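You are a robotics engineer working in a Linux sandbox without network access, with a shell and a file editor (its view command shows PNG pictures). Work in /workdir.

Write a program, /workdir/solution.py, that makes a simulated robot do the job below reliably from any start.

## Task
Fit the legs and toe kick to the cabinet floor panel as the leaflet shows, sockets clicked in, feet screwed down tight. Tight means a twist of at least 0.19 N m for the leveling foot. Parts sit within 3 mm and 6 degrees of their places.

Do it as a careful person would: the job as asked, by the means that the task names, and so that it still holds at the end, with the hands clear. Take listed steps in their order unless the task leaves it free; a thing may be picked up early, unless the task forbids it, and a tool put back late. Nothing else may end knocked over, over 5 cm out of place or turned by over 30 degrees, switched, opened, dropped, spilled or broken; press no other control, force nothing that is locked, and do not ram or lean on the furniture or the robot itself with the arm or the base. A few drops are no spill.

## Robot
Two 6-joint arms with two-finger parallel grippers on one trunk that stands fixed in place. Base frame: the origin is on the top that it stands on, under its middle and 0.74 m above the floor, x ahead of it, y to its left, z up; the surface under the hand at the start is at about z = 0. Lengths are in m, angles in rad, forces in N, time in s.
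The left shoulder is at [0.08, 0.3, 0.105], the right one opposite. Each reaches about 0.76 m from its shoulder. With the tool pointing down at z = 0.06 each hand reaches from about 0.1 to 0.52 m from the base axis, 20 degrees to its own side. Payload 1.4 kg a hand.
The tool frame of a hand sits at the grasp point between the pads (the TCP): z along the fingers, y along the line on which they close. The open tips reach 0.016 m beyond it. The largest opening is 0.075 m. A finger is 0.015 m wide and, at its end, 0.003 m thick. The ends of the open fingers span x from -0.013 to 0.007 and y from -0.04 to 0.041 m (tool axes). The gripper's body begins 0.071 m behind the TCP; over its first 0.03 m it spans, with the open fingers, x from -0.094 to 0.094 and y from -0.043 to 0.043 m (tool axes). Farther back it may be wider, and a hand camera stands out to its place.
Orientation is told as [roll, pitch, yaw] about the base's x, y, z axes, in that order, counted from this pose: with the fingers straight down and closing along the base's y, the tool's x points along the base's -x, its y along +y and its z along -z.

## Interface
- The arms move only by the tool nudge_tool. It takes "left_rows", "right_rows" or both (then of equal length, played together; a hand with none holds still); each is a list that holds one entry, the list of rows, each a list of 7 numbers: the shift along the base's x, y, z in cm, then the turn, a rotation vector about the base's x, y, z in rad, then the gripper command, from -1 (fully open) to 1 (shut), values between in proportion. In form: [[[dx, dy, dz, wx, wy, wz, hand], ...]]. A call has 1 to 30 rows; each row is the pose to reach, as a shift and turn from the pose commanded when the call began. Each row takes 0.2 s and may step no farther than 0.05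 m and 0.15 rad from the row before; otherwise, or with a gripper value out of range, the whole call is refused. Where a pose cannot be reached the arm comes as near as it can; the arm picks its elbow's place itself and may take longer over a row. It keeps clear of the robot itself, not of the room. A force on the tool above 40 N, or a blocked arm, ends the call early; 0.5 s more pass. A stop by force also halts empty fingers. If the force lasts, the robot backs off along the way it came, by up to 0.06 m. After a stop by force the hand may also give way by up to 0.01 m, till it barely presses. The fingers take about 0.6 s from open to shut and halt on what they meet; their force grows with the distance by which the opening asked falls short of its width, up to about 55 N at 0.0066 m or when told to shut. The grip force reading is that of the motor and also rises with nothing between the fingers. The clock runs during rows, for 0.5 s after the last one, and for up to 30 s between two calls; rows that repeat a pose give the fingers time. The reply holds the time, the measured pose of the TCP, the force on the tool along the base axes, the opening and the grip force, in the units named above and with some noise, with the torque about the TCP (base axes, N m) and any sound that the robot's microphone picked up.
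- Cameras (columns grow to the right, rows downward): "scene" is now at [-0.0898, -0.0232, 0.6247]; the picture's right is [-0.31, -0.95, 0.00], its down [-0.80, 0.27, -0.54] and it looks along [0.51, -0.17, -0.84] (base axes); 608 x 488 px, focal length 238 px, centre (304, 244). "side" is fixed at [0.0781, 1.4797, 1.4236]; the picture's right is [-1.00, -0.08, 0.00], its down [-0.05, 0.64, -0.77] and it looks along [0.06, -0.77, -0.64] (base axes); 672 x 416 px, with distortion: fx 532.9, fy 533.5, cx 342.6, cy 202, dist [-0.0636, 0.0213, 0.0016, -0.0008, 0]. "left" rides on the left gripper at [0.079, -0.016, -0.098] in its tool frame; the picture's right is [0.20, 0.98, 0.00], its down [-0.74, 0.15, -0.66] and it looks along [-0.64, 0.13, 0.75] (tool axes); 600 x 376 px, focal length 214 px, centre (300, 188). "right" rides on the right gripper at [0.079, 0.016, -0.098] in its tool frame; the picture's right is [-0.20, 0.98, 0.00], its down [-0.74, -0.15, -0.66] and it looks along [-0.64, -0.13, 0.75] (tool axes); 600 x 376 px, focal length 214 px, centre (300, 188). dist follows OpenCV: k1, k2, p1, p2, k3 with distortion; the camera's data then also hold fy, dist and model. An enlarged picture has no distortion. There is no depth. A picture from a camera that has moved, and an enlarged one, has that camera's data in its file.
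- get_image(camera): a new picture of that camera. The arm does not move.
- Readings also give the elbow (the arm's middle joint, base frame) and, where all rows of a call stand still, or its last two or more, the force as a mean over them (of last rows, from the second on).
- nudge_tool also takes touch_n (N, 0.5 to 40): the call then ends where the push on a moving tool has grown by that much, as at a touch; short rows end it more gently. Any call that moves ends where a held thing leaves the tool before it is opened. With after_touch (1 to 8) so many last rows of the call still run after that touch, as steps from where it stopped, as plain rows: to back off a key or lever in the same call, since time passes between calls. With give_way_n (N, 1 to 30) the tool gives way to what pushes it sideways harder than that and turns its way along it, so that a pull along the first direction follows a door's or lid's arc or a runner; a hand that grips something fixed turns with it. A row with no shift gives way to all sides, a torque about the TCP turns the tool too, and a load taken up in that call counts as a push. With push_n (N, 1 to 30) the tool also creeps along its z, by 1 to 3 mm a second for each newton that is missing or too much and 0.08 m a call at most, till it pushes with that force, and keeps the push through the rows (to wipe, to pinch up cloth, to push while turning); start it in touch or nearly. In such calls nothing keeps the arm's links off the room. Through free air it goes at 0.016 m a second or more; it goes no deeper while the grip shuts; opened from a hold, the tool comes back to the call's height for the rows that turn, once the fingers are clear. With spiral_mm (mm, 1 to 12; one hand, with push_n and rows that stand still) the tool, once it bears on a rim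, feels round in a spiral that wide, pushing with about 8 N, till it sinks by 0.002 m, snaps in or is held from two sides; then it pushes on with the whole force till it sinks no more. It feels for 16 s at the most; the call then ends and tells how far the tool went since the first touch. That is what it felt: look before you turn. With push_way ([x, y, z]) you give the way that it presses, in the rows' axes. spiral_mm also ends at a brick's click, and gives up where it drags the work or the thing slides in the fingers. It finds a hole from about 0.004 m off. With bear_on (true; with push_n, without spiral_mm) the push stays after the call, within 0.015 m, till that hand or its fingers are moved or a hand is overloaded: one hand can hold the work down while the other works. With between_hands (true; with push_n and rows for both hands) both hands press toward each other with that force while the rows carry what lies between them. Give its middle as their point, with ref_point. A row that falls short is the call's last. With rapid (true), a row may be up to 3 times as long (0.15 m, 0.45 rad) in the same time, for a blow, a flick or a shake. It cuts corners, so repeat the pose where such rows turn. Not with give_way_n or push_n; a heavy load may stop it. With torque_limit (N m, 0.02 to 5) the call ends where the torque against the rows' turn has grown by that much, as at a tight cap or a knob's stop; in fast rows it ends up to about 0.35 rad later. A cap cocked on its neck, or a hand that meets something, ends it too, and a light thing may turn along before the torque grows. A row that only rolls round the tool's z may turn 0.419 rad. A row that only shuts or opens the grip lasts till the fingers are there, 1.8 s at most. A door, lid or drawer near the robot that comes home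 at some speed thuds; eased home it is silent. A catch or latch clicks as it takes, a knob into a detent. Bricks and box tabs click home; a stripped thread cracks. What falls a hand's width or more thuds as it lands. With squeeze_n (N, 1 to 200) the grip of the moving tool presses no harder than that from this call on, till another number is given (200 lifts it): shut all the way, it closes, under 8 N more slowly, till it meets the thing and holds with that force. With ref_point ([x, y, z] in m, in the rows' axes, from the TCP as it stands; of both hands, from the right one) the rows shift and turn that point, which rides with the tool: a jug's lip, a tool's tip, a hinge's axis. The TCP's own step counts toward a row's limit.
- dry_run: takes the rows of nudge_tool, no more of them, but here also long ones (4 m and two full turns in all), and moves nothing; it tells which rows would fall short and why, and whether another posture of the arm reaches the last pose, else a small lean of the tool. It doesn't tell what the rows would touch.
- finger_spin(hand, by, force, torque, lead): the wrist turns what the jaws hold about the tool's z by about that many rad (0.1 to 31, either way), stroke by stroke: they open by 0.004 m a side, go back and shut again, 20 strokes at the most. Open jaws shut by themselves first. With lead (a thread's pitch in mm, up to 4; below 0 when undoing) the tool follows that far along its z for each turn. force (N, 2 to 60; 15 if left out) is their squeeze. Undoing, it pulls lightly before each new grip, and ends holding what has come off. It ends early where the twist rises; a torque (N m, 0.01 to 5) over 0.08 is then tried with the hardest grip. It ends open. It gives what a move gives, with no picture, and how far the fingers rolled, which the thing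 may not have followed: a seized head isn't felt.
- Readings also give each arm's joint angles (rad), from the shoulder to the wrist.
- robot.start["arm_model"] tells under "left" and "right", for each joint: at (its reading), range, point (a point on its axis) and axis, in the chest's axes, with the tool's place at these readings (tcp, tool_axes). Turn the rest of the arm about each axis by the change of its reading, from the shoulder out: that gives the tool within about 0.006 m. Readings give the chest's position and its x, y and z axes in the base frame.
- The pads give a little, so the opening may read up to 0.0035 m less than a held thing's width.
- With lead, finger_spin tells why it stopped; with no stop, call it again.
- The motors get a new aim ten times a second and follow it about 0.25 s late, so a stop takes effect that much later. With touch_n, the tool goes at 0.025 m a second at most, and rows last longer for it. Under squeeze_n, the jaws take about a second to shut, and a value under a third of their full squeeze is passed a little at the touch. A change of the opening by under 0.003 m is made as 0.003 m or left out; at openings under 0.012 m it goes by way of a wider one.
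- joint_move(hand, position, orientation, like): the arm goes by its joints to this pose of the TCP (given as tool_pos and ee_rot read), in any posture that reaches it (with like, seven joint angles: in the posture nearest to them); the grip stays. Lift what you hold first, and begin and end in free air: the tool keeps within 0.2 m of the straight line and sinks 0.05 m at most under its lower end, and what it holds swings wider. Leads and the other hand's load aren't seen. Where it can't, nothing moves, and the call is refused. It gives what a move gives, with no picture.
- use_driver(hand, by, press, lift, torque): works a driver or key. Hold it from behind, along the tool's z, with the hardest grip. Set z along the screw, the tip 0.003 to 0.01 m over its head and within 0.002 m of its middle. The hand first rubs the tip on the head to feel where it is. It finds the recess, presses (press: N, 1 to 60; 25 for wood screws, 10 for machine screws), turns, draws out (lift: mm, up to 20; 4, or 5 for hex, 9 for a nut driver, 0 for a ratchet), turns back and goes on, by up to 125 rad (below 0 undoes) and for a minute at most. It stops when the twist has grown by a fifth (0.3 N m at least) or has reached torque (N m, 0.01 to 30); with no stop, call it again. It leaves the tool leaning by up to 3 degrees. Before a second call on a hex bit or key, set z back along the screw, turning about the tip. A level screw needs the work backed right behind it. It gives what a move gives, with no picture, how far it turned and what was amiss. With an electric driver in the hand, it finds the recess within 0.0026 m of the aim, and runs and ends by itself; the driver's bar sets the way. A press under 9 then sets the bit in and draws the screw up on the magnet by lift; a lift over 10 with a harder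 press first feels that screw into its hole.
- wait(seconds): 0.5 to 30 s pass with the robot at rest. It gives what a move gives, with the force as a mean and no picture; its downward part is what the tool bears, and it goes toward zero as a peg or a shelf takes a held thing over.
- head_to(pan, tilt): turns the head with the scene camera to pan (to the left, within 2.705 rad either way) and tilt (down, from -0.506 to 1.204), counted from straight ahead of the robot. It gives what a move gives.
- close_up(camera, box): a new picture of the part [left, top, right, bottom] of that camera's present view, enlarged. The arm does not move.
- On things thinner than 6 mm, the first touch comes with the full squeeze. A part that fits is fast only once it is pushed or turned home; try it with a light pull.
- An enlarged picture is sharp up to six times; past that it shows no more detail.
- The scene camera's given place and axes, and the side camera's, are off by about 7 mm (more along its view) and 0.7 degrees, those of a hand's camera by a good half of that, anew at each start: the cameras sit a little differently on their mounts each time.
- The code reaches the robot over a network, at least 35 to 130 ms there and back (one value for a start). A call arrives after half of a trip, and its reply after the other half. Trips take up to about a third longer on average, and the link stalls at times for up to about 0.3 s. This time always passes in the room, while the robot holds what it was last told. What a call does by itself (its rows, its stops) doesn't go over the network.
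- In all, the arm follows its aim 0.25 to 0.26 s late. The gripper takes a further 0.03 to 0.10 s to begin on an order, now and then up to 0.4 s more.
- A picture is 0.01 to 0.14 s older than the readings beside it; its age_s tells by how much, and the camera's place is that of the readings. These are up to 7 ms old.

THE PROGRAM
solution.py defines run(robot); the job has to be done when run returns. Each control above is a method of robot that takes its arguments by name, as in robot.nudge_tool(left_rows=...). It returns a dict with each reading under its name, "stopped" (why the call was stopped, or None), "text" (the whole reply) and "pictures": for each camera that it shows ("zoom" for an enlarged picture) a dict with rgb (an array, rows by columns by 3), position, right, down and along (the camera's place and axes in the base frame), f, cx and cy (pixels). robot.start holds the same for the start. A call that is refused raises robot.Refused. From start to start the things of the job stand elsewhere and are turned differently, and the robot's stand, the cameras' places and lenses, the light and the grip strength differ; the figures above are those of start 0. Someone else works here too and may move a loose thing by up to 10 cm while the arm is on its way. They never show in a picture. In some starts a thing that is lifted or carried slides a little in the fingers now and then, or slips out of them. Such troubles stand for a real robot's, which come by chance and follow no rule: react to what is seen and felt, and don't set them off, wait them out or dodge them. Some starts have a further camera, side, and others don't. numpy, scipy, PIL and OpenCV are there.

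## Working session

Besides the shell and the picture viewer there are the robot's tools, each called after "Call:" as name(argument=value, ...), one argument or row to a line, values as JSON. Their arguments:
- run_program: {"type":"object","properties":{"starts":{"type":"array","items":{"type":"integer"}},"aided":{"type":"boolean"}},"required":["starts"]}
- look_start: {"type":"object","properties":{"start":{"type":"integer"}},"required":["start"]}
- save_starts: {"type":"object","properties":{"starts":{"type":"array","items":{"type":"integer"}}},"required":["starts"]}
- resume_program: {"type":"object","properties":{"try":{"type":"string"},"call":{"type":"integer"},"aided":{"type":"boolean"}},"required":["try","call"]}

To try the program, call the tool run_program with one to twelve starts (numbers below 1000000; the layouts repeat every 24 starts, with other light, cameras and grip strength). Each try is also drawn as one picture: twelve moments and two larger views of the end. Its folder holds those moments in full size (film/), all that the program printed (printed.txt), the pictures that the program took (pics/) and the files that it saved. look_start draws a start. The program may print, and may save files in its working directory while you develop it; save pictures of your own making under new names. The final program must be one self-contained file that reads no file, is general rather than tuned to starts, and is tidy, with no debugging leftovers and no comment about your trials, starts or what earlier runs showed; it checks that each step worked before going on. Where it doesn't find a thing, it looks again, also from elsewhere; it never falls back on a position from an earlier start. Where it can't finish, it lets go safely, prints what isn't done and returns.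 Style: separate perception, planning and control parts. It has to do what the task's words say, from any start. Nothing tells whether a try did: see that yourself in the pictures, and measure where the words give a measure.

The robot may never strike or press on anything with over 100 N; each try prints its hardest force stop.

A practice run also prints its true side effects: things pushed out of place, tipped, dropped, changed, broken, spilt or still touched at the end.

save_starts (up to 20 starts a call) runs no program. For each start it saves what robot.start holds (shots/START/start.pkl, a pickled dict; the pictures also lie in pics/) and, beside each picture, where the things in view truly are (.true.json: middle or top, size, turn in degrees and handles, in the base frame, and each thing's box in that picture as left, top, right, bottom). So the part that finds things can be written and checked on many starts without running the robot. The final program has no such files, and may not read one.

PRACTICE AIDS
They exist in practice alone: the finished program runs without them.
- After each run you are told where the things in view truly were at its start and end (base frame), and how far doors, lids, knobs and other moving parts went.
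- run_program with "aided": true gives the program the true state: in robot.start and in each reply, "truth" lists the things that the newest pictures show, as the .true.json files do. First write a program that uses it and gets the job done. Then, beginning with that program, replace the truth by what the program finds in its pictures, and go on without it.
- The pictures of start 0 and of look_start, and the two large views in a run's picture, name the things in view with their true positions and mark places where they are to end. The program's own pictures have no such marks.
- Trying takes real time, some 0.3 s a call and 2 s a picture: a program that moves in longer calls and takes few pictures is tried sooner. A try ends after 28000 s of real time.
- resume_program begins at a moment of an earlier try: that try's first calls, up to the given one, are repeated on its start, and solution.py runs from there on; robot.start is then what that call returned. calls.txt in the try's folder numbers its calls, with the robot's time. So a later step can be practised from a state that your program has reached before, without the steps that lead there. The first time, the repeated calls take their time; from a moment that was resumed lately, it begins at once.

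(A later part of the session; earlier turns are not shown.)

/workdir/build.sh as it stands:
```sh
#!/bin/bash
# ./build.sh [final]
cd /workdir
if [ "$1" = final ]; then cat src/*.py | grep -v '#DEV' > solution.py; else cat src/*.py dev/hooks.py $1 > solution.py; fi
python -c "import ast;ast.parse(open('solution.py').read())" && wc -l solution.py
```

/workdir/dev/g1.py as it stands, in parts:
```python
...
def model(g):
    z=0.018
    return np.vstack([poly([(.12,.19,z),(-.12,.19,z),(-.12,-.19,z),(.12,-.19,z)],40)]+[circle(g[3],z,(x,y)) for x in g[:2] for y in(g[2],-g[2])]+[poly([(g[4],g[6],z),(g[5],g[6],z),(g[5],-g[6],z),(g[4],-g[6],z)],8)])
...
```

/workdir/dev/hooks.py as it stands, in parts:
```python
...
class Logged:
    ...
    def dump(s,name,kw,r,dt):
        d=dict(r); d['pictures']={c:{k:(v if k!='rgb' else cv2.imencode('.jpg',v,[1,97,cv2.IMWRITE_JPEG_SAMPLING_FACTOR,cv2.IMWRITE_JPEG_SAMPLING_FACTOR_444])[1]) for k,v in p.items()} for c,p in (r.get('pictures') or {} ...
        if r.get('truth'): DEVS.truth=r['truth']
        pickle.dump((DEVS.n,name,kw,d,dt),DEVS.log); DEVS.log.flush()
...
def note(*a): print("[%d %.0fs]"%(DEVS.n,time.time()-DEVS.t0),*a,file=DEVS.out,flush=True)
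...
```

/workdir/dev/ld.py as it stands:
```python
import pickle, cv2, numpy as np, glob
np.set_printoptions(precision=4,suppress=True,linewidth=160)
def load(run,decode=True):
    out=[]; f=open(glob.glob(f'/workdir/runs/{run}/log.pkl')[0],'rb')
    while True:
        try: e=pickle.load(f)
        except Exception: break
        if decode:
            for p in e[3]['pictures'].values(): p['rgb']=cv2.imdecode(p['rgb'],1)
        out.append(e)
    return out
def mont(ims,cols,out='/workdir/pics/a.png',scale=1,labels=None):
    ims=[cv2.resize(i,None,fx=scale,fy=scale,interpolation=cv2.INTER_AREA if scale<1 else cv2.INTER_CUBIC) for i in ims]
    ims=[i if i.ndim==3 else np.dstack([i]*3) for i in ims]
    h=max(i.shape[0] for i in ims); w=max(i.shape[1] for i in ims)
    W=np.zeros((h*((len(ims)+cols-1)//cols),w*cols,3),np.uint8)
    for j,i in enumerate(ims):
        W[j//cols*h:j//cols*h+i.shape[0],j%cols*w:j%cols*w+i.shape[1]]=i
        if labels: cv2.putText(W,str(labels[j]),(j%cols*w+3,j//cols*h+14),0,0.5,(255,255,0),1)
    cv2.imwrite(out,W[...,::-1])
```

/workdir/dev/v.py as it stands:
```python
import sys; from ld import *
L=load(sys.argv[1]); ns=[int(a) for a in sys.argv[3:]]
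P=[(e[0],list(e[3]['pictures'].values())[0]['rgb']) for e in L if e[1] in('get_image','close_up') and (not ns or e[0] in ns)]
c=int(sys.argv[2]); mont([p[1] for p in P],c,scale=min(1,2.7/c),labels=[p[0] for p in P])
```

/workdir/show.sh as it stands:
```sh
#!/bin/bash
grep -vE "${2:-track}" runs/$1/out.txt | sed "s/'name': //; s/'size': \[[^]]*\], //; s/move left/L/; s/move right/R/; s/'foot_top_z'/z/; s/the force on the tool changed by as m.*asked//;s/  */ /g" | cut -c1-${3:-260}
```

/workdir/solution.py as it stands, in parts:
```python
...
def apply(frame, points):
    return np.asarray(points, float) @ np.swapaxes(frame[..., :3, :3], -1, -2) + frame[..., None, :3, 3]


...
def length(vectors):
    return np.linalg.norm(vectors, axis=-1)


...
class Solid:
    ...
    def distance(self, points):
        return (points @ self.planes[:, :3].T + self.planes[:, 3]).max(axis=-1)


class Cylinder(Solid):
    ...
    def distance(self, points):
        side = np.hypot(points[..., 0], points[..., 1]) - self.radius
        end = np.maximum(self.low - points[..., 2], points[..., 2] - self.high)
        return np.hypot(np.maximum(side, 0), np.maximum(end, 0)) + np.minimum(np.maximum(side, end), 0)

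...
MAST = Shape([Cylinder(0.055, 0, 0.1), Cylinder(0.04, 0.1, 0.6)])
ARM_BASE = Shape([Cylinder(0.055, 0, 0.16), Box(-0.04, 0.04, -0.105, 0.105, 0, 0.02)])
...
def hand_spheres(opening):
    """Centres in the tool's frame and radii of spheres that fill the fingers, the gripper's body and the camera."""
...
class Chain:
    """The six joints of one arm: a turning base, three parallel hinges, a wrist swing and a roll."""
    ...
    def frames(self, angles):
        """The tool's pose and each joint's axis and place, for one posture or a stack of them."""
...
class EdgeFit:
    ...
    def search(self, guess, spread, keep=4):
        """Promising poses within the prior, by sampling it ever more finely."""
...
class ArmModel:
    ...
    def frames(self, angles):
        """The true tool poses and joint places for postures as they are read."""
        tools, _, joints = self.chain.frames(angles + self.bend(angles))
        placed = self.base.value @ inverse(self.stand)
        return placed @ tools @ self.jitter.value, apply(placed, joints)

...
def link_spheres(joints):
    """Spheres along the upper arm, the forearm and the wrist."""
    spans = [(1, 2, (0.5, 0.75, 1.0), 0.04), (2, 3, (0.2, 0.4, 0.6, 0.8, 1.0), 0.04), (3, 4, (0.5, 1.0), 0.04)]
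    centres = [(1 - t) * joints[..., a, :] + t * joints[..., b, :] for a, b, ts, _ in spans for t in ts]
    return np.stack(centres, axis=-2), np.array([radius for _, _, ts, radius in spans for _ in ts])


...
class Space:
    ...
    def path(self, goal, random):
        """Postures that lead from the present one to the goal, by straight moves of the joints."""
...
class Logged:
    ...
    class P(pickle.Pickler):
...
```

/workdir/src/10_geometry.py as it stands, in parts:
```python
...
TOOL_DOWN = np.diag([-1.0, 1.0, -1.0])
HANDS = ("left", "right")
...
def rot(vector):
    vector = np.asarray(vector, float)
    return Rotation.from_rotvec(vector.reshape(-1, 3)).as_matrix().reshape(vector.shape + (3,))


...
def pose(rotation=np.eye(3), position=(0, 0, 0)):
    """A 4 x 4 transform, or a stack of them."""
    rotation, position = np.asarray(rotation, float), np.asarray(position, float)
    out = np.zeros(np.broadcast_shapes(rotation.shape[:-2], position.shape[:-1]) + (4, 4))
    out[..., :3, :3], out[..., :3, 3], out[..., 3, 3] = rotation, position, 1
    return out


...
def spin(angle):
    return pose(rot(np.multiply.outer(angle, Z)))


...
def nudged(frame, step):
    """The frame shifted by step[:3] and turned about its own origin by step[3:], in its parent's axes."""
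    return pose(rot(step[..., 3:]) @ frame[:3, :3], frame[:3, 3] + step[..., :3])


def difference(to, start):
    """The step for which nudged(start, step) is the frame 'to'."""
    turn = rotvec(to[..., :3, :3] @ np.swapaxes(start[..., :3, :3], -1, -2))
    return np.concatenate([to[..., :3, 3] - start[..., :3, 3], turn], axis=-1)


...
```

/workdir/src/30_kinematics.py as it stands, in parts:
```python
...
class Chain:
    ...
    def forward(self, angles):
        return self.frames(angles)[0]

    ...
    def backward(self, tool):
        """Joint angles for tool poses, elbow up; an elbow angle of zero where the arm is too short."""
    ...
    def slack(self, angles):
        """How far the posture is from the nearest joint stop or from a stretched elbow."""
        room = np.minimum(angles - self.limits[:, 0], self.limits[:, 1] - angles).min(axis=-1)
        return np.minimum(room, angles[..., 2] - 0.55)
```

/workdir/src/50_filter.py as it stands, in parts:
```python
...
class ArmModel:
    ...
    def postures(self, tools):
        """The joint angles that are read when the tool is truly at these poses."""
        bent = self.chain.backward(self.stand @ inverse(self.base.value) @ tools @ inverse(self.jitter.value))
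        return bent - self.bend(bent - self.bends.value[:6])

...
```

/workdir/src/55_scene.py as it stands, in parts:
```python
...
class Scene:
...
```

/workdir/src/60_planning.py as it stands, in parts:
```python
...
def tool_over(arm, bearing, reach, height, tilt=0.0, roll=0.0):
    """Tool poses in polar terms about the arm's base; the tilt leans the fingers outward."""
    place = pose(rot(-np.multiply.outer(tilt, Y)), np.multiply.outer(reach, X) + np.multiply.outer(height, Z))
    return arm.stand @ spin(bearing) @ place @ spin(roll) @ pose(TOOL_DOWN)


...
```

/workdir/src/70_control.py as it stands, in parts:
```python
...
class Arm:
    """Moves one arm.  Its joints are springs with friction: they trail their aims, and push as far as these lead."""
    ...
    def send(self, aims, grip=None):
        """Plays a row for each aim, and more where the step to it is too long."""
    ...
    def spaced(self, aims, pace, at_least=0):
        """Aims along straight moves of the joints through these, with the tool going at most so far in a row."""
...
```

View /workdir/pics/a.png

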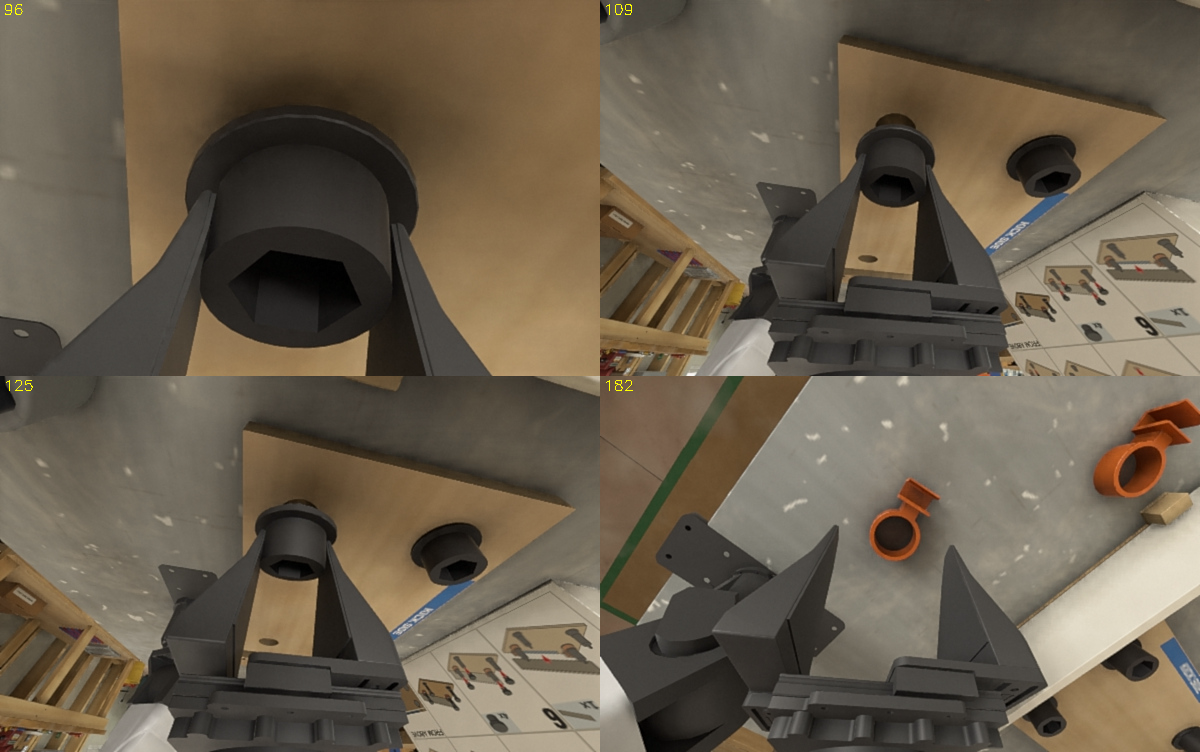

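```bash
cd /workdir/dev; python - <<'E'
from ld import *
L=load('033_start2',False)
for n in (170,173,174,176):
    e=L[n]; print(n,e[1]); r=np.array(list(e[2].values())[0][0]); print(r[[0,-1]], len(r)); print(e[3]['text']); 
E
cd ..; ./show.sh 033_start5 'try|mount|track| move |checkpoint|missing|FOUND|spin|gripped' 150 | head -150
```

```text
170 nudge_tool
[[  0.4834  -0.8629  -0.634    0.0129   0.0335  -0.1263  -0.9467]
 [  1.7449 -20.9987 -13.527   -0.7248  -0.6133   2.7099  -0.9467]] 26
t: 308.1
left_tool_pos: [0.2127, 0.2473, 0.0546]
left_ee_rot: [0.002, 0.342, -2.52]
left_contact_force: [2.3, -2.4, 2.3]
left_ft_torque: [0.0, 0.07, 0.06]
left_width: 0.073
left_gripper_force: 0.0
left_joint angles: [0.977, -0.525, 0.0, 2.588, 1.086, 1.913, -1.541]
left_elbow: [-0.0029, 0.393, 0.3329]
right_tool_pos: [0.1832, -0.4647, 0.1957]
right_ee_rot: [-0.051, -0.353, -0.855]
right_contact_force: [0.3, 0.4, -1.7]
right_ft_torque: [0.03, 0.03, 0.05]
right_width: 0.0645
right_gripper_force: 0.0
right_joint angles: [-0.888, -0.365, 0.0, 1.834, 1.318, 1.611, -0.031]
right_elbow: [0.0129, -0.2422, 0.3518]
left joints allow a turn about the tool's z of: [0.0, -1.396]
chest position: [0.0, 0.0002, 0.105]
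chest axes: [[1.0, 0.0, 0.0], [0.0, 1.0, 0.0], [0.0, 0.0, 1.0]]
head pan, tilt: [-0.346, 1.091]
stops so far: 2, the hardest at 43 N
173 nudge_tool
[[ 0.0074 -0.0572  0.0638 -0.0022 -0.0035 -0.0867 -0.9467]
 [-0.0068 -0.1441  0.1063 -0.0028 -0.0091 -0.1732 -0.9467]] 2
t: 309.7
left_tool_pos: [0.2132, 0.2472, 0.0544]
left_ee_rot: [0.002, 0.342, -2.531]
left_contact_force: [1.6, -2.6, 2.1]
left_ft_torque: [0.02, 0.06, 0.04]
left_width: 0.073
left_gripper_force: 0.1
left_joint angles: [0.976, -0.531, 0.0, 2.592, 1.084, 1.913, -1.555]
left_elbow: [-0.0039, 0.3939, 0.333]
left hand out of reach, approached as far as the arm can: row 1 (row 1: the arm would meet the robot's body; short by 0.002 m and 0.087 rad)
right_tool_pos: [0.1832, -0.4647, 0.1958]
right_ee_rot: [-0.05, -0.354, -0.857]
right_contact_force: [0.6, -0.4, -1.5]
right_ft_torque: [0.06, 0.06, 0.06]
right_width: 0.0645
right_gripper_force: 0.1
right_joint angles: [-0.888, -0.365, 0.0, 1.834, 1.318, 1.611, -0.031]
right_elbow: [0.0129, -0.2422, 0.3518]
left joints allow a turn about the tool's z of: [0.0, -1.396]
chest position: [0.0, 0.0002, 0.105]
chest axes: [[1.0, 0.0, 0.0], [0.0, 1.0, 0.0], [0.0, 0.0, 1.0]]
head pan, tilt: [-0.346, 1.091]
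stops so far: 2, the hardest at 43 N
174 nudge_tool
[[-0.01    0.4508 -0.1876  0.0141 -0.0036  0.089  -0.9467]
 [-0.0423 -0.6709 -1.5007 -0.0415 -0.0043  0.0027 -0.9467]] 15
t: 313.3
left_tool_pos: [0.2123, 0.2406, 0.0442]
left_ee_rot: [0.047, 0.332, -2.522]
left_contact_force: [1.1, -0.9, 2.9]
left_ft_torque: [0.11, 0.05, -0.03]
left_width: 0.073
left_gripper_force: 0.1
left_joint angles: [0.998, -0.538, 0.0, 2.634, 1.014, 1.902, -1.536]
left_elbow: [-0.003, 0.3971, 0.332]
left hand out of reach, approached as far as the arm can: row 15 (row 15: the arm would meet the robot's body; short by 0.004 m and 0.0 rad)
right_tool_pos: [0.1833, -0.4647, 0.1959]
right_ee_rot: [-0.05, -0.354, -0.857]
right_contact_force: [0.3, 0.0, -0.6]
right_ft_torque: [0.02, 0.06, 0.04]
right_width: 0.0645
right_gripper_force: 0.0
right_joint angles: [-0.888, -0.365, 0.0, 1.833, 1.318, 1.611, -0.031]
right_elbow: [0.0129, -0.2422, 0.3518]
left joints allow a turn about the tool's z of: [0.0, 0.0]
chest position: [0.0, 0.0002, 0.105]
chest axes: [[1.0, 0.0, 0.0], [0.0, 1.0, 0.0], [0.0, 0.0, 1.0]]
head pan, tilt: [-0.346, 1.091]
stops so far: 2, the hardest at 43 N
176 nudge_tool
[[ 0.0776 -0.1489 -0.0905  0.0086  0.0129 -0.0258 -0.9467]
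 [ 0.0486 -0.1637 -2.3393  0.0086  0.013  -0.0258 -0.9467]] 12
t: 316.1
left_tool_pos: [0.2134, 0.2403, 0.0425]
left_ee_rot: [0.028, 0.325, -2.553]
left_contact_force: [-1.1, -1.0, 0.0]
left_ft_torque: [0.04, -0.01, 0.02]
left_width: 0.073
left_gripper_force: 0.1
left_joint angles: [0.984, -0.529, 0.0, 2.634, 1.009, 1.895, -1.578]
left_elbow: [-0.0033, 0.3941, 0.333]
left hand out of reach, approached as far as the arm can: row 10 (row 10: the arm would meet the robot's body; short by 0.007 m and 0.0 rad)
right_tool_pos: [0.1834, -0.4648, 0.1961]
right_ee_rot: [-0.05, -0.356, -0.857]
right_contact_force: [0.4, -0.2, -0.6]
right_ft_torque: [0.03, 0.03, 0.07]
right_width: 0.0645
right_gripper_force: 0.1
right_joint angles: [-0.888, -0.365, 0.0, 1.833, 1.318, 1.611, -0.031]
right_elbow: [0.0129, -0.2422, 0.3518]
left joints allow a turn about the tool's z of: [0.0, 0.0]
chest position: [0.0, 0.0002, 0.105]
chest axes: [[1.0, 0.0, 0.0], [0.0, 1.0, 0.0], [0.0, 0.0, 1.0]]
head pan, tilt: [-0.346, 1.091]
stops so far: 2, the hardest at 43 N
[14 51s] MOVED leaflet 0.87 [ -2.8 -6.7 2.61 -15.1 -20.03 26.27]
[16 57s] CARRY left leg socket [ 0.29 0.23 -0. ] [ 0.35 -0.04 0.01] True 2.897501922912463 [ 8.72 7.32 -99.72]
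[24 68s] pick miss [-0.14 0.29 -0.47 -0.47 -5.08 1.32] [ 0.27 -0.38 3.21 -3.84 -5.45 -0.29]
[36 93s] at [-1.42 -0.34 -4.14 -3.09 10.48 -1.85]
[39 100s] pushed 28 [-2.63 -1.49 -1.41 1.1 2.41 -8.68] heard: snap
[42 103s] FITTED leg socket [-0.16 -0.16 -0.45 2.05 -4.02 3.62]
[42 103s] CARRY right leg socket [ 0.1 0.08 -0. ] [ 0.35 -0.31 0.01] True 3.329178250817688 [ 0. 0. -10.]
[56 120s] pick miss [ 0.22 0.67 1.44 5.63 0.86 -1.64] [-0.12 0.55 6.32 5.55 0.95 -1.57]
[70 154s] at [-0.31 -0.03 -1.72 -2.65 -0.47 -0.94]
[73 162s] pushed 28 [ 1.52 4.67 3.66 5.55 -11.06 -1.27] 
[76 177s] pushed 36 [ 2.01 5.13 3.35 16.21 -10.05 3.66] 
[78 190s] SETBACK stopped in row 7 (right hand): the force on the tool passed its limit at 40 N (the readings are from after the stop); the commanded 
[81 193s] MOVED leg socket 0.48 [ -1. -5.74 2.35 -174.44 38.84 57.07]
[89 217s] at [-0.46 0.63 -5.47 5.74 7.5 3.91]
[92 226s] pushed 28 [-0.01 0.77 -1.06 4.14 2.96 2.52] heard: snap
[95 228s] FITTED leg socket [-0.17 0.28 -0.27 -4.03 2.49 3.54]
[95 229s] CARRY left leg socket [0.29 0.15 0. ] [ 0.22 -0.04 0.01] True 3.385978754584196 [-6.11 8.72 69.81]
[104 241s] pick miss [ 0.51 -0.09 -0.84 1.19 3.62 -6.17] [-0.7 0.92 4.59 -3.61 2.95 -8.42]
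[116 269s] at [ 0.23 0.25 -1.24 0.71 -1.83 -3.33]
[117 279s] at [ 1.41 -3.27 -1.52 -13.19 4.86 -6.96]
[125 306s] at [ 0.89 1.96 -3.84 6.88 -1.87 -5.07]
[128 315s] pushed 28 [ 0.53 1.8 -0.42 0.43 3.13 -7.21] heard: snap
[131 317s] FITTED leg socket [ 0.29 0.03 -0.37 -3.64 4.93 -2.93]
[131 317s] CARRY right leg socket [ 0.19 0.19 -0. ] [ 0.22 -0.31 0.01] True 4.696062615984551 [ 8.72 -18.71 49.48]
[144 334s] pick miss [ 0.91 1.23 4.95 8.54 -4.93 0.55] [-3.98 1.02 -5.45 9.06 21.19 5.99]
[145 336s] pick miss [ 0.14 -0.45 -1.34 0.89 -0.44 -1.49] [-3.88 0.7 -6.39 9.51 20.98 5.24]
[158 367s] at [ 1.27 0.23 -5.49 4.36 -0.2 5.47]
[161 376s] pushed 28 [ 2.72 1.87 -0.47 14.11 -8.18 8.92] heard: snap
[164 379s] FITTED leg socket [ 0.43 0.31 -0.2 3.03 2.11 -2.28]
[164 379s] CARRY left kick board clip [ 0.4 0.29 -0. ] [ 0.35 -0.04 0.02] True 7.528601680346213 [ -2.62 -9.77 -29.92]
[171 391s] pick miss [ 0.1 -1.04 0.56 3.28 -7.57 -0.02] [-0.19 0.48 5.14 10.53 0.17 -7.91]
[182 417s] MOVED floor panel 0.73 [ 3.38 1.39 0.62 -1.53 -1.34 5.71]
[185 425s] at [-2.09 -0.59 -1.7 11.67 3.59 -7.44]
[186 434s] at [ -1.01 0.61 -13.6 23.32 10.58 -3.99]
[189 443s] pushed 12 [-1.77 -0.08 -0.98 11.54 0. -5.02] 
[192 446s] FITTED kick board clip [ -0.55 0.28 -0.68 -0.06 9.88 -15.18]
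[192 447s] CARRY left kick board clip [ 0.47 0.15 -0. ] [ 0.1 -0.08 0. ] False 12.915368767449955 [ 0. 0. 30.]
[201 459s] pick miss [ 1.95 -1.12 9.02 -20.54 -12.6 1.1 ] [-0.7 0.79 6.71 -1.61 7.37 -8.64]
[202 460s] pick miss [ 0.48 -0.41 1.65 -9.91 -6.6 -1.43] [-0.36 0.5 7.87 -6.57 4.06 -9.36]
[214 482s] CARRY right kick board clip [ 0.1 -0.08 0. ] [ 0.35 -0.31 0.02] True 6.184579518825991 [ 0. 0. 30.]
[225 497s] pick miss [ 9.43 0.3 2.45 19.14 11.52 1.48] [10.52 1.41 2.27 41.48 36.72 9.25]
[226 499s] pick miss [ 2.49 0.18 1.16 12.1 4.42 2.57] [12.27 1.53 3.08 47.53 38.93 10.53]
[227 500s] pick miss [ 1.02 -0.21 0.28 4.68 0.83 -4.51] [12.98 1.39 3.28 49.87 39.34 8.28]
[239 528s] at [ 1.61 -0.64 -0.27 -53.57 12.35 14.44]
[240 536s] at [ 2.88 -0.16 -0.03 -57.84 10.84 19.69]
[246 549s] at [ -0.04 0.67 -12.87 -47.22 25.97 11.36]
[249 557s] pushed 12 [ 0.36 0.13 1.09 -51.75 24.52 11.62] 
[252 561s] FITTED kick board clip [ 0.29 0.29 -0.39 2.14 -3.54 -5.55]
[252 561s] CARRY right leg post [ 0.35 -0.43 0. ] [ 0.35 -0.04 0.02] True 1.5601455643129845 [ -6.98 -19.18 -39.59]
[259 570s] pick miss [ 0.29 -0.11 2.77 -19.25 -14.17 0.89] [ 14.28 1.62 4.02 -48.42 -30.58 11.54]
[260 572s] pick miss [-1.27 -0.24 0.69 -9.65 -8.17 -3.03] [ 13.39 1.46 4.5 -53.24 -34.66 10.02]
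[264 579s] MOVED leg post 0.47 [ -0.32 0.2 3.26 -39.34 -33.89 -6.89]
[275 604s] at [ 1.57 -1.65 -8.77 -14.25 0.1 8.11]
[278 613s] pushed 12 [ 2.17 -1.59 1.44 0.69 -9.17 17.34] 
[281 616s] FITTED leg post [ 0.37 -0.36 -0.13 -1.45 -3.49 -0.14]
[281 616s] CARRY right leg post [ 0.42 -0.43 0. ] [ 0.35 -0.31 0.02] True 1.6884149841692777 [ -8.72 -18.71 -49.48]
[289 625s] pick miss [ 0.12 1. 0.52 -27.11 9.33 1.49] [ 13.33 1.62 2.89 -46.51 -31.53 9. ]
[293 631s] MOVED leg post 0.44 [ -0.02 0.21 2.37 -32.66 -18.69 -3.83]
[302 651s] at [ 0.12 0.42 -8.56 -8.76 -1.94 5.14]
[305 660s] pushed 12 [ 1.62 0.72 0.81 -11.43 -10.36 5.04] 
[308 663s] FITTED leg post [ 0.16 0.05 -0.18 -6.08 -4.24 -0.13]
[308 663s] CARRY right leg post [ 0.28 -0.43 0. ] [ 0.22 -0.04 0.02] True 1.4964395638672998 [ -6.98 -19.18 -39.59]
[316 672s] pick miss [ 0.63 -0.76 2.03 -23.22 1.39 -1.89] [ 13.94 1. 2.27 -45.52 -34.97 6.71]
[317 675s] pick miss [ 0.27 -0.79 0.77 -14.75 -0.85 -0.08] [ 14.13 0.45 2.81 -52.89 -35.39 6.67]
[325 689s] MOVED leg post 0.52 [ 2.23 3.15 -2.89 -22.98 48.76 0.79]
[326 691s] MOVED leg socket 0.56 [ 1.24 0.79 0.06 17.78 -47.36 -1.6 ]
[333 708s] at [ 2.59 -0.41 -8.81 31.59 19.07 9.69]
[336 717s] pushed 12 [ 2.98 0.53 2.75 45. 17.91 8.46] 
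[339 721s] FITTED leg post [ 0.04 0.03 -0.16 4.03 4.68 -1.29]
[339 722s] CARRY right leg post [ 0.21 -0.43 0. ] [ 0.22 -0.31 0.02] True 4.3034051302624965 [ -1.75 -9.9 -19.95]
[348 732s] pick miss [ 0.03 0.23 2.26 -42.74 -18.75 2.44] [ 13.77 1.39 2.59 -21.9 -41.68 12.51]
[349 735s] pick miss [ -0.25 -0.41 0.3 -18.98 -11.26 1.9 ] [ 13.59 1.1 2.8 -31.39 -47.31 13.46]
[353 740s] MOVED leg post 0.53 [ 0.99 -0.63 1.03 -25.63 -41.84 3.34]
[362 758s] at [ 2.44 2.3 -6.85 14.9 -4.02 6.57]
[365 768s] pushed 12 [ 2.96 2.59 -0.94 15.59 1.53 6.81] 
[368 771s] FITTED leg post [ 0.43 0.31 -0.44 1.06 1.23 0.2 ]
[368 771s] CARRY right toe kick board [0.36 0.07 0. ] [ 0.39 -0.18 0.03] True 3.3525002229624477 [ 15.69 -15.69 89. ]
[372 776s] MOVED leg post 0.03 [ -1.51 -2.92 2.37 19.71 -52.96 3.54]
[377 782s] pick miss [ -0.28 -1.34 -3.41 -26.44 -3. -3.38] [ 13.16 -1.25 -6.88 -26.9 -45.37 9.86]
[378 783s] pick miss [ -0.29 0.71 -1.2 -12.07 0.06 -0.67] [ 12.96 -0.76 -7.72 -32.94 -45.34 9.52]
[380 815s] SETBACK no free path
[380 839s] SETBACK no free path
[392 890s] at [ 0.83 -1.3 -15.11 22.29 28.9 5.65]
[395 902s] pushed 12 [ 2.69 -2.42 -5.88 25.68 30.84 7.66] 
[398 906s] MOVED toe kick board 0.74 [ 1.4 0.44 7.13 -10.75 33.69 17.91]
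[398 906s] FITTED toe kick board [ 1.46 0.5 6.99 -10.43 34.09 17.13]
[398 906s] SETBACK the toe kick board doesn't sit in its place
[399 907s] CARRY right toe kick board [ 0.4 -0.18 0.03] [ 0.39 -0.18 0.03] True 3.735724739748104 [ 7.85 7.85 -89.75]
[402 911s] MOVED toe kick board 0.72 [-8.13 -1.23 -0.82 -5.25 4.78 4.58]
[407 916s] MOVED toe kick board 0.22 [ 9.67 -1.86 -1.73 -12.6 9.47 11.42]
[408 918s] pick miss [ 0.33 0.82 11.65 -65.19 -15.89 7.54] [ 14. 0.35 3.2 -21.41 11.88 17.57]
[409 919s] pick miss [ -0.47 0.39 3.64 -40.58 -9.5 4.9 ] [ 13.67 0.63 5.75 -41.7 7.13 20.02]
[410 921s] pick miss [ -0.97 -0.02 -5.68 -19.08 15.53 -1.45] [ 12.99 0.61 1.77 -51.25 14.89 19.3 ]
[422 948s] at [ 7.43 -7.2 -10.35 -68.37 37.36 18.73]
[425 959s] pushed 12 [ 10.64 -8.25 11.71 -54.09 33.63 23.15] 
[428 978s] pushed 20 [ 15.08 -8.24 11.09 -51.51 27.52 9.83] 
[429 989s] SETBACK the toe kick board doesn't go home
[439 1008s] at [ 1.24 -15.93 -17.9 -105.44 65.57 26.13]
[442 1021s] pushed 12 [ 2.9 -21.05 -5.18 -73.47 59.24 27.96] 
[445 1025s] MOVED toe kick board 0.55 [ 1.73 -4.11 -4.99 -7.24 63.4 30.95]
[445 1026s] FITTED toe kick board [ 1.93 -3.92 -4.72 -8.04 62.43 31.79]
[445 1026s] SETBACK the toe kick board doesn't sit in its place
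[445 1026s] CARRY right toe kick board [ 0.39 -0.18 0.02] [ 0.39 -0.18 0.03] True 3.7428699532477894 [ 0. 0. -90.]
[452 1034s] pick miss [ 1.67 1.38 10.2 14.89 -33.19 2.38] [ 13.58 0.29 3.67 -64.07 19.97 21.9 ]
[453 1036s] pick miss [-0.01 -0.36 -2.09 3.27 -3.5 -1.42] [ 13.57 0.04 2.2 -62.44 18.22 21.19]
[454 1038s] pick miss [-0.29 0.71 0.66 5.15 -5.46 3.16] [ 13.37 0.54 2.67 -59.86 15.49 22.77]
[466 1066s] at [ 0.89 -14.08 -18.47 -99.66 58.55 19.73]
[469 1078s] pushed 12 [ 2.79 -19.22 -8.73 -68.95 61.47 24.59] 
[472 1082s] MOVED toe kick board 0.53 [ 1.94 -4.96 -5.25 -11. 62.87 33.87]
[472 1082s] FITTED toe kick board [ 2.15 -4.85 -4.88 -12.32 61.67 34.53]
[472 1082s] SETBACK the toe kick board doesn't sit in its place
[472 1082s] CARRY right toe kick board [ 0.39 -0.18 0.02] [ 0.39 -0.18 0.03] True 3.655874315770071 [ 7.85 7.85 -89.75]
[481 1094s] pick miss [ -0.08 0.95 7.76 110.8 -38.02 -5.78] [ 13.23 0.4 1.08 -26.03 4.04 12.03]
[482 1095s] pick miss [ -0.36 -0.25 4.13 91.6 -23.03 -1.11] [12.98 0.23 3.98 0.15 -7.48 11.48]
[483 1097s] pick miss [ 1.12 -0.36 2.54 62.8 -15.15 -0.97] [ 13.77 -0.03 5.75 26.33 -15.05 11. ]
[496 1125s] at [ 7.07 5.61 -11.42 60.86 17.34 12. ]
[499 1135s] pushed 12 [14.34 10.55 9.07 67.37 -0.27 11.24] 
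[502 1153s] pushed 20 [15.88 11.44 8.87 68.92 -4.9 5.79] 
[503 1163s] SETBACK the toe kick board doesn't go home
[513 1179s] at [ 5.38 6.77 -12.9 57.5 26.56 12.88]
[516 1190s] pushed 12 [ 7. 9.99 7.27 60.64 19.23 16.44] 
[519 1210s] pushed 20 [ 6.74 10.31 7.37 57.69 22.31 17.59] 
[520 1222s] SETBACK the toe kick board doesn't go home
[530 1241s] at [ 6.4 8.66 -14.36 62.44 22.23 10.9 ]
[533 1254s] pushed 12 [ 7.02 12.52 7.05 67.32 25.72 12.91] 
[536 1276s] pushed 20 [ 7.84 11.46 6.66 66.18 23.76 11.85] 
[537 1290s] SETBACK the toe kick board doesn't go home
[548 1315s] at [ 4.99 7.83 -14.72 67.05 26.96 10.01]
[551 1328s] pushed 12 [ 8.23 12.81 6.65 71.1 19.54 12.99] 
[554 1350s] pushed 20 [ 7.78 12.36 6.74 65.68 15.85 15.02] 
[555 1365s] SETBACK the toe kick board doesn't go home
```

```bash
cd /workdir/dev; python - <<'E'
from ld import *
for r in ('033_start5','033_start2','033_start0'):
  L=load(r,False); k=0
  for e in L:
    for l in e[3].get('text','').split('\n'):
        if 'out of reach' in l and k<9: k+=1; print(r,e[0],e[3]['left_tool_pos'] if l.startswith('left') else e[3]['right_tool_pos'],l[:4],l[54:200])
E
python v.py 033_start5 3 222 223 230 238 252 371 391 398 402; grep -E "^\[(22[0-9]|23[0-9]|25[0-2]) " ../runs/033_start5/out.txt | grep -E "clip|spin" | cut -c1-160
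```

```text
033_start5 160 [0.2128, -0.312, 0.0377] righ can: row 3 (row 3: the arm would meet the robot's body; short by 0.003 m and 0.017 rad)
033_start2 173 [0.2132, 0.2472, 0.0544] left an: row 1 (row 1: the arm would meet the robot's body; short by 0.002 m and 0.087 rad)
033_start2 174 [0.2123, 0.2406, 0.0442] left an: row 15 (row 15: the arm would meet the robot's body; short by 0.004 m and 0.0 rad)
033_start2 176 [0.2134, 0.2403, 0.0425] left an: row 10 (row 10: the arm would meet the robot's body; short by 0.007 m and 0.0 rad)
033_start2 177 [0.2136, 0.2376, 0.0438] left an: row 12 (row 12: the arm would meet the robot's body; short by 0.009 m and 0.0 rad)
033_start2 178 [0.2134, 0.2395, 0.0489] left an: row 1 (row 1: the arm would meet the robot's body; short by 0.005 m and 0.0 rad)
033_start2 187 [0.2132, 0.2375, 0.0419] left an: row 12 (row 12: the arm would meet the robot's body; short by 0.005 m and 0.0 rad)
033_start2 188 [0.2123, 0.2399, 0.0424] left an: row 12 (row 12: the arm would meet the robot's body; short by 0.01 m and 0.0 rad)
033_start2 189 [0.2129, 0.2397, 0.0433] left an: row 12 (row 12: the arm would meet the robot's body; short by 0.006 m and 0.0 rad)
033_start2 197 [0.2149, 0.2459, 0.1051] left an: row 2 (row 2: the arm would meet the robot's body; short by 0.024 m and 0.087 rad)
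[220 489s]     track kick board clip q 0.84 n 109 s 2.2 d 0.19 [101 -80  -1] True err [-2.9 -7.7 -0.8] yaw -12.9 tilt 0/0.1
[221 490s]     track kick board clip q 0.84 n 109 s 0.7 d 0.19 [101 -80   0] True err [-3.2 -7.5 -0.3] yaw -12.8 tilt 0/0.1
[221 490s] spin kick board clip 0.231
[221 490s]     track kick board clip q 0.75 n 121 s 0.3 d 0.19 [101 -80   0] True err [-31.4  -6.3  -0.2] yaw 2.0 tilt 0/0.1
[224 495s]     track kick board clip q 0.52 n 138 s 2.9 d 0.18 [100 -80   0] True err [-32.   -6.3   0.1] yaw 2.0 tilt 0/0.1
[232 511s]     track kick board clip q 0.42 n 111 s 6.6 d 0.15 [ 354 -309   66] True err [25.2 -8.2 -0.1] yaw 8.7 tilt 3/2.3
[233 512s]     track kick board clip q 0.50 n 113 s 2.1 d 0.15 [ 354 -309   66] True err [25.1 -7.7  0.3] yaw 8.7 tilt 3/2.3
[236 520s]     track kick board clip q 0.42 n 114 s 0.9 d 0.15 [ 349 -314   54] True err [25.3 -8.1  2.2] yaw 8.4 tilt 5/4.9
[237 522s]     track kick board clip q 0.50 n 114 s 2.0 d 0.15 [ 349 -314   53] True err [25.6 -8.1  2. ] yaw 8.5 tilt 5/5.1
[252 560s]     track kick board clip q 0.38 n 121 s 2.4 d 0.17 [ 349 -312   22] True err [25.1 -7.1  0.1] yaw 5.0 tilt 0/0.3
[252 561s] FITTED kick board clip [ 0.29  0.29 -0.39  2.14 -3.54 -5.55]
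```

View /workdir/pics/a.png

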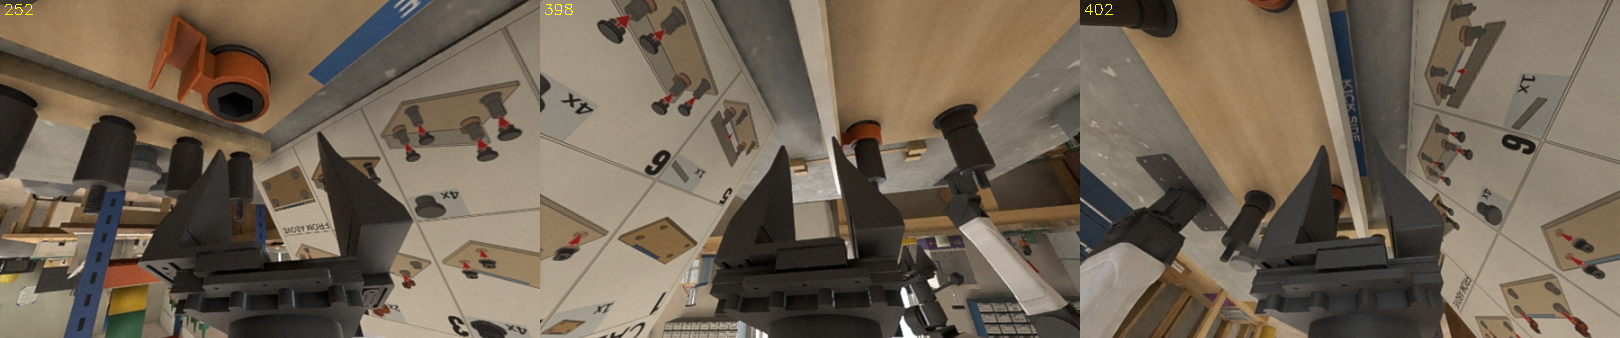

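```bash
cd /workdir
cat > dev/x.py <<'E'
def run(robot):
    robot=Logged(robot); scene=Scene(robot.start); rng=np.random.default_rng(0); out=[]
    arms={h:Arm(robot,scene,h) for h in HANDS}
    for h,a in arms.items():
        a.send(a.spaced([a.model.postures(tool_over(a.model,np.sign(a.chain.base[1])*0.5,0.28,0.16,0.2))],0.035))
    t0=time.time()
    while time.time()-t0<420:
        h=HANDS[len(out)%2]; a=arms[h]; side=np.sign(a.chain.base[1]); m=a.model
        bearing=side*rng.uniform(-1.9,1.0); z=rng.uniform(-0.02,0.16); roll=rng.uniform(-3.1,3.1); ln=rng.uniform(-0.7,0.7)
        R=spin(bearing+roll)@pose(rot(ln*Y)@TOOL_DOWN)
        if rng.random()<0.65:
            d=np.r_[np.cos(bearing),np.sin(bearing),0]; c=np.r_[a.chain.base,z]; p0,p1=c+0.3*d,c+0.04*d
        else:
            az=rng.uniform(-0.5,1.5)*side; d=np.r_[np.cos(az),np.sin(az),0]; c=np.r_[0,0,z]; p0,p1=c+0.22*d,c+0.03*d
            w=p0[:2]-a.chain.base; R=spin(np.arctan2(w[1],w[0])+roll)@pose(rot(ln*Y)@TOOL_DOWN)
        T0,T1=pose(R[:3,:3],p0),pose(R[:3,:3],p1); q0=a.chain.backward(T0)
        if a.chain.slack(q0)<0.05: continue
        way=a.chain.forward(np.linspace(a.aim,q0,7)[1:])
        way=np.concatenate([way,nudged(T0,np.outer(np.linspace(0,1,21)[1:],difference(T1,T0)))])
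        steps=difference(way,a.chain.forward(a.aim))*np.repeat([100,1],3)
        try: r=robot.r.dry_run(**{h+'_rows':[np.c_[steps,-np.ones(len(steps))].tolist()]})
        except robot.Refused as e: note('REF',e); continue
        out.append((h,way,r['text']))
        if len(out)<5: note(r['text'],list(r))
    pickle.dump((out,robot.start['arm_model'],robot.start['chest position']),open('dry.pkl','wb')); print(len(out))
E
./build.sh dev/x.py
```

```text
2147 solution.py
```

Call:
run_program(
  starts=[1],
)

```text
start 1: the program ran to its end; ended at 129 s after 1833 calls; force stops 0; side effects: none; picture: runs/034_start1/film.png
truly, at the start (base frame, m): leg post middle [0.21, -0.425, 0.057], turned -90.0 degrees; leg post middle [0.28, -0.425, 0.057], turned -90.0 degrees; leg post middle [0.35, -0.425, 0.057], turned -90.0 degrees; leg post middle [0.42, -0.425, 0.057], turned -90.0 degrees; kick board clip middle [0.399, 0.171, 0.015], turned -74.0 degrees; kick board clip middle [0.392, 0.279, 0.015], turned -89.0 degrees; toe kick board middle [0.365, 0.08, 0.042], turned 0.0 degrees; leg socket middle [0.149, 0.159, 0.019], turned -90.0 degrees; leveling foot middle [0.113, -0.508, 0.02], turned -76.0 degrees; leg socket middle [0.195, 0.249, 0.019], turned -96.0 degrees; leveling foot middle [0.109, -0.594, 0.02], turned -56.0 degrees; leg socket middle [0.285, 0.158, 0.019], turned -79.0 degrees; leveling foot middle [0.378, -0.549, 0.02], turned -77.0 degrees; leg socket middle [0.289, 0.273, 0.019], turned -31.0 degrees; leveling foot middle [0.264, -0.51, 0.02], turned -72.0 degrees; screw box middle [0.358, -0.891, 0.238], turned -86.0 degrees
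truly, at the end (base frame, m): leg post middle [0.21, -0.425, 0.057], turned -90.0 degrees; leg post middle [0.28, -0.425, 0.057], turned -90.0 degrees; leg post middle [0.35, -0.425, 0.057], turned -90.0 degrees; leg post middle [0.42, -0.425, 0.057], turned -90.0 degrees; kick board clip middle [0.399, 0.171, 0.015], turned -74.0 degrees; kick board clip middle [0.392, 0.279, 0.015], turned -89.0 degrees; toe kick board middle [0.365, 0.08, 0.042], turned 0.0 degrees; leg socket middle [0.149, 0.159, 0.019], turned -90.0 degrees; leveling foot middle [0.113, -0.508, 0.02], turned -76.0 degrees; leg socket middle [0.195, 0.249, 0.019], turned -96.0 degrees; leveling foot middle [0.109, -0.594, 0.02], turned -56.0 degrees; leg socket middle [0.285, 0.158, 0.019], turned -79.0 degrees; leveling foot middle [0.378, -0.549, 0.02], turned -77.0 degrees; leg socket middle [0.289, 0.273, 0.019], turned -31.0 degrees; leveling foot middle [0.264, -0.51, 0.02], turned -72.0 degrees; cabinet floor panel middle [0.3, -0.17, 0.009], turned -90.0 degrees
1831
```

```bash
cd /workdir; head -c 2500 runs/034_start1/out.txt; ls dev
```

```text
[1 1s]   move left t 1.6 tool [306.1 432.9 157.5] lead [ -4 -12   2  -6  -1  -5] F [5.8, 2.0, 3.5] T [-0.16, 0.11, 0.0] w 0.0751  
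[2 3s]   move right t 3.4 tool [ 301.3 -435.1  152.8] lead [  6 -17 -12  -8  -3  12] F [-1.4, -0.9, -2.9] T [-0.02, 0.01, 0.06] w 0.0751  
[2 3s] left hand would fall short: row 9, 10, 11, 12, 13, 14, 15, 16, 17, 18, 19, 20, 21, 22, 23, 24, 25, 26 (row 9: the arm would meet the robot's body; short by 0.004 m and 0.0 rad; no clear posture reaches the last pose from here) ['stopped', 'text', 'left hand would fall short', 'pictures']
[2 3s] right hand would fall short: row 17, 18, 19, 20, 21, 22, 23, 24, 25, 26 (row 17: the arm would meet the robot's body; short by 0.01 m and 0.0 rad; no clear posture reaches the last pose from here) ['stopped', 'text', 'right hand would fall short', 'pictures']
[2 3s] left hand would fall short: row 22, 23, 24, 25, 26 (row 22: the arm would meet the robot's body; short by 0.014 m and 0.0 rad; no clear posture reaches the last pose from here) ['stopped', 'text', 'left hand would fall short', 'pictures']
[2 4s] right hand would fall short: row 6, 7, 8, 9, 10, 11, 12, 13, 14, 15, 16, 17, 18, 19, 20, 21, 22, 23, 24, 25, 26 (row 6: the arm would meet the robot's body; short by 0.052 m and 0.367 rad; no clear posture reaches the last pose from here) ['stopped', 'text', 'right hand would fall short', 'pictures']
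005_start1.pk
005_start3.pk
005_start7.pk
cal1.py
e1.py
e2.py
e3.py
e4.py
ed.py
g1.py
g2.py
g3.py
g4.py
g5.py
g6.py
g7.py
g8.py
hooks.py
k1.py
k2.py
kin.py
ld.py
logw.py
mock.py
replay.py
t0.py
v.py
vis0.py
x.py
```

```bash
cd /workdir/dev; cat > sc1.py <<'E'
import sys,re,pickle; sys.path.insert(0,'..')
from solution import *
np.set_printoptions(precision=3,suppress=True,linewidth=170)
out,am,chest=pickle.load(open('../runs/034_start1/dry.pkl','rb'))
ch={h:Chain(am[h],chest) for h in HANDS}
B=[];OK=[];why={}
for h,way,t in out:
    m=re.search(r'\(row (\d+): (.*?); short by ([\d.]+) m and ([\d.]+) rad',t)
    if not m: OK+=[(h,w) for w in way]; continue
    k=int(m[1])-1; why[m[2]]=why.get(m[2],0)+1; OK+=[(h,w) for w in way[:k]]
    if 'body' in m[2] and k>=6:
        d=way[k][:3,3]-way[k-1][:3,3]; d/=length(d); B.append((h,pose(way[k][:3,:3],way[k][:3,3]-d*min(float(m[3]),0.013)*0.6)))
print(why,len(B),len(OK))
def geo(L):
    T=np.array([w for h,w in L]); q=np.array([ch[h].backward(w) for h,w in L]); J=np.array([ch[h].frames(a)[2] for (h,w),a in zip(L,q)]); base=np.array([np.r_[ch[h].base,0] for h,w in L])
    return T,q,J,base
pickle.dump((geo(B),geo(OK[::3])),open('sc.pk','wb'))
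T,q,J,base=geo(B)
hs=hand_spheres(0.075); P=apply(T,hs[:,:3])
gb=ARM_BASE.distance(P-base[:,None])-hs[:,3]; gm=MAST.distance(P)-hs[:,3]
lc,lr=link_spheres(J); gl=length(P[:,:,None]-lc[:,None,:4])-hs[:,3,None]-lr[:4]
glm=MAST.distance(lc)-lr
G=np.c_[gb.min(1),gm.min(1),gl.min((1,2)),glm.min(1)]
for k,n in enumerate(['base','mast','links','linkmast']):
    s=G.argmin(1)==k
    if s.any(): print(n,s.sum(),np.percentile(G[s,k],[0,5,25,50,75,95,100]))
s=G.argmin(1)==0
for i in np.unique(gb[s].argmin(1)):
    u=s&(gb.argmin(1)==i); print(i,hs[i],u.sum(),np.percentile(gb[u,i],[0,50,100]))
print(ch['left'].points,ch['left'].limits)
E
python sc1.py
```

```text
{"the arm would meet the robot's body": 1476, 'joint 6 at its end (1 is at the shoulder)': 198, 'joint 4 at its end (1 is at the shoulder)': 133, 'joint 4, 6 at its end (1 is at the shoulder)': 12} 1171 27771
base 766 [-0.045 -0.026 -0.007  0.002  0.008  0.016  0.035]
mast 330 [-0.06  -0.051 -0.04  -0.027 -0.014 -0.001  0.007]
links 31 [-0.017 -0.015 -0.009 -0.002  0.003  0.012  0.023]
linkmast 44 [-0.075 -0.069 -0.048 -0.037 -0.024  0.002  0.015]
0 [-0.003 -0.04   0.016  0.003] 4 [-0.003  0.009  0.025]
1 [-0.003  0.04   0.016  0.003] 7 [-0.001  0.008  0.035]
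2 [ 0.004 -0.04   0.016  0.003] 24 [-0.012  0.006  0.019]
3 [0.004 0.04  0.016 0.003] 24 [-0.006  0.004  0.014]
4 [-0.011 -0.04   0.006  0.003] 1 [0.005 0.005 0.005]
5 [-0.011  0.04   0.006  0.003] 1 [0.015 0.015 0.015]
6 [ 0.003 -0.04   0.006  0.003] 1 [0.003 0.003 0.003]
7 [0.003 0.04  0.006 0.003] 4 [-0.018 -0.012  0.005]
8 [-0.02  -0.041 -0.004  0.004] 2 [0.008 0.014 0.019]
9 [-0.02   0.041 -0.004  0.004] 2 [0.002 0.004 0.007]
11 [-0.009  0.041 -0.004  0.004] 1 [0.006 0.006 0.006]
12 [ 0.002 -0.041 -0.004  0.004] 1 [0.014 0.014 0.014]
13 [ 0.002  0.041 -0.004  0.004] 4 [-0.012 -0.005  0.005]
14 [-0.029 -0.043 -0.017  0.006] 5 [0.001 0.016 0.026]
15 [-0.029  0.043 -0.017  0.006] 1 [0.002 0.002 0.002]
16 [-0.015 -0.043 -0.017  0.006] 2 [0.005 0.005 0.006]
17 [-0.015  0.043 -0.017  0.006] 1 [0.013 0.013 0.013]
18 [ 0.    -0.043 -0.017  0.006] 7 [-0.014  0.002  0.022]
19 [ 0.     0.043 -0.017  0.006] 10 [-0.011 -0.004  0.001]
20 [-0.04  -0.046 -0.033  0.009] 3 [0.011 0.013 0.021]
21 [-0.04   0.046 -0.033  0.009] 6 [-0.002  0.011  0.033]
22 [-0.022 -0.046 -0.033  0.009] 2 [0.004 0.006 0.009]
24 [-0.004 -0.046 -0.033  0.009] 26 [-0.011 -0.001  0.01 ]
25 [-0.004  0.046 -0.033  0.009] 19 [-0.015 -0.002  0.009]
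26 [-0.06  -0.049 -0.052  0.013] 40 [-0.016  0.007  0.027]
27 [-0.06   0.049 -0.052  0.013] 40 [-0.015  0.01   0.029]
28 [-0.034 -0.049 -0.052  0.013] 23 [-0.011 -0.004  0.021]
29 [-0.034  0.049 -0.052  0.013] 23 [-0.013 -0.     0.035]
30 [-0.007 -0.049 -0.052  0.013] 90 [-0.017  0.006  0.018]
31 [-0.007  0.049 -0.052  0.013] 121 [-0.019  0.003  0.022]
32 [-0.073 -0.027 -0.087  0.023] 1 [0.01 0.01 0.01]
35 [-0.044 -0.027 -0.087  0.023] 1 [-0.017 -0.017 -0.017]
38 [-0.015 -0.027 -0.087  0.023] 3 [-0.013  0.     0.005]
40 [-0.015  0.027 -0.087  0.023] 1 [0.008 0.008 0.008]
44 [ 0.083 -0.014 -0.105  0.021] 128 [-0.039 -0.004  0.017]
45 [ 0.083  0.014 -0.105  0.021] 102 [-0.045 -0.002  0.024]
46 [ 0.055 -0.014 -0.125  0.021] 17 [-0.033 -0.011  0.019]
47 [ 0.055  0.014 -0.125  0.021] 13 [-0.034 -0.021  0.013]
48 [ 0.02  -0.014 -0.135  0.021] 2 [-0.004  0.001  0.006]
49 [ 0.02   0.014 -0.135  0.021] 3 [0.001 0.005 0.01 ]
[[0.06  0.3   0.064]
 [0.08  0.3   0.105]
 [0.08  0.3   0.369]
 [0.325 0.3   0.429]
 [0.399 0.3   0.469]
 [0.434 0.3   0.429]] [[-2.583  3.019]
 [-1.536  2.059]
 [ 0.035  3.054]
 [-1.536  1.536]
 [ 0.035  3.107]
 [-2.059  2.059]]
```

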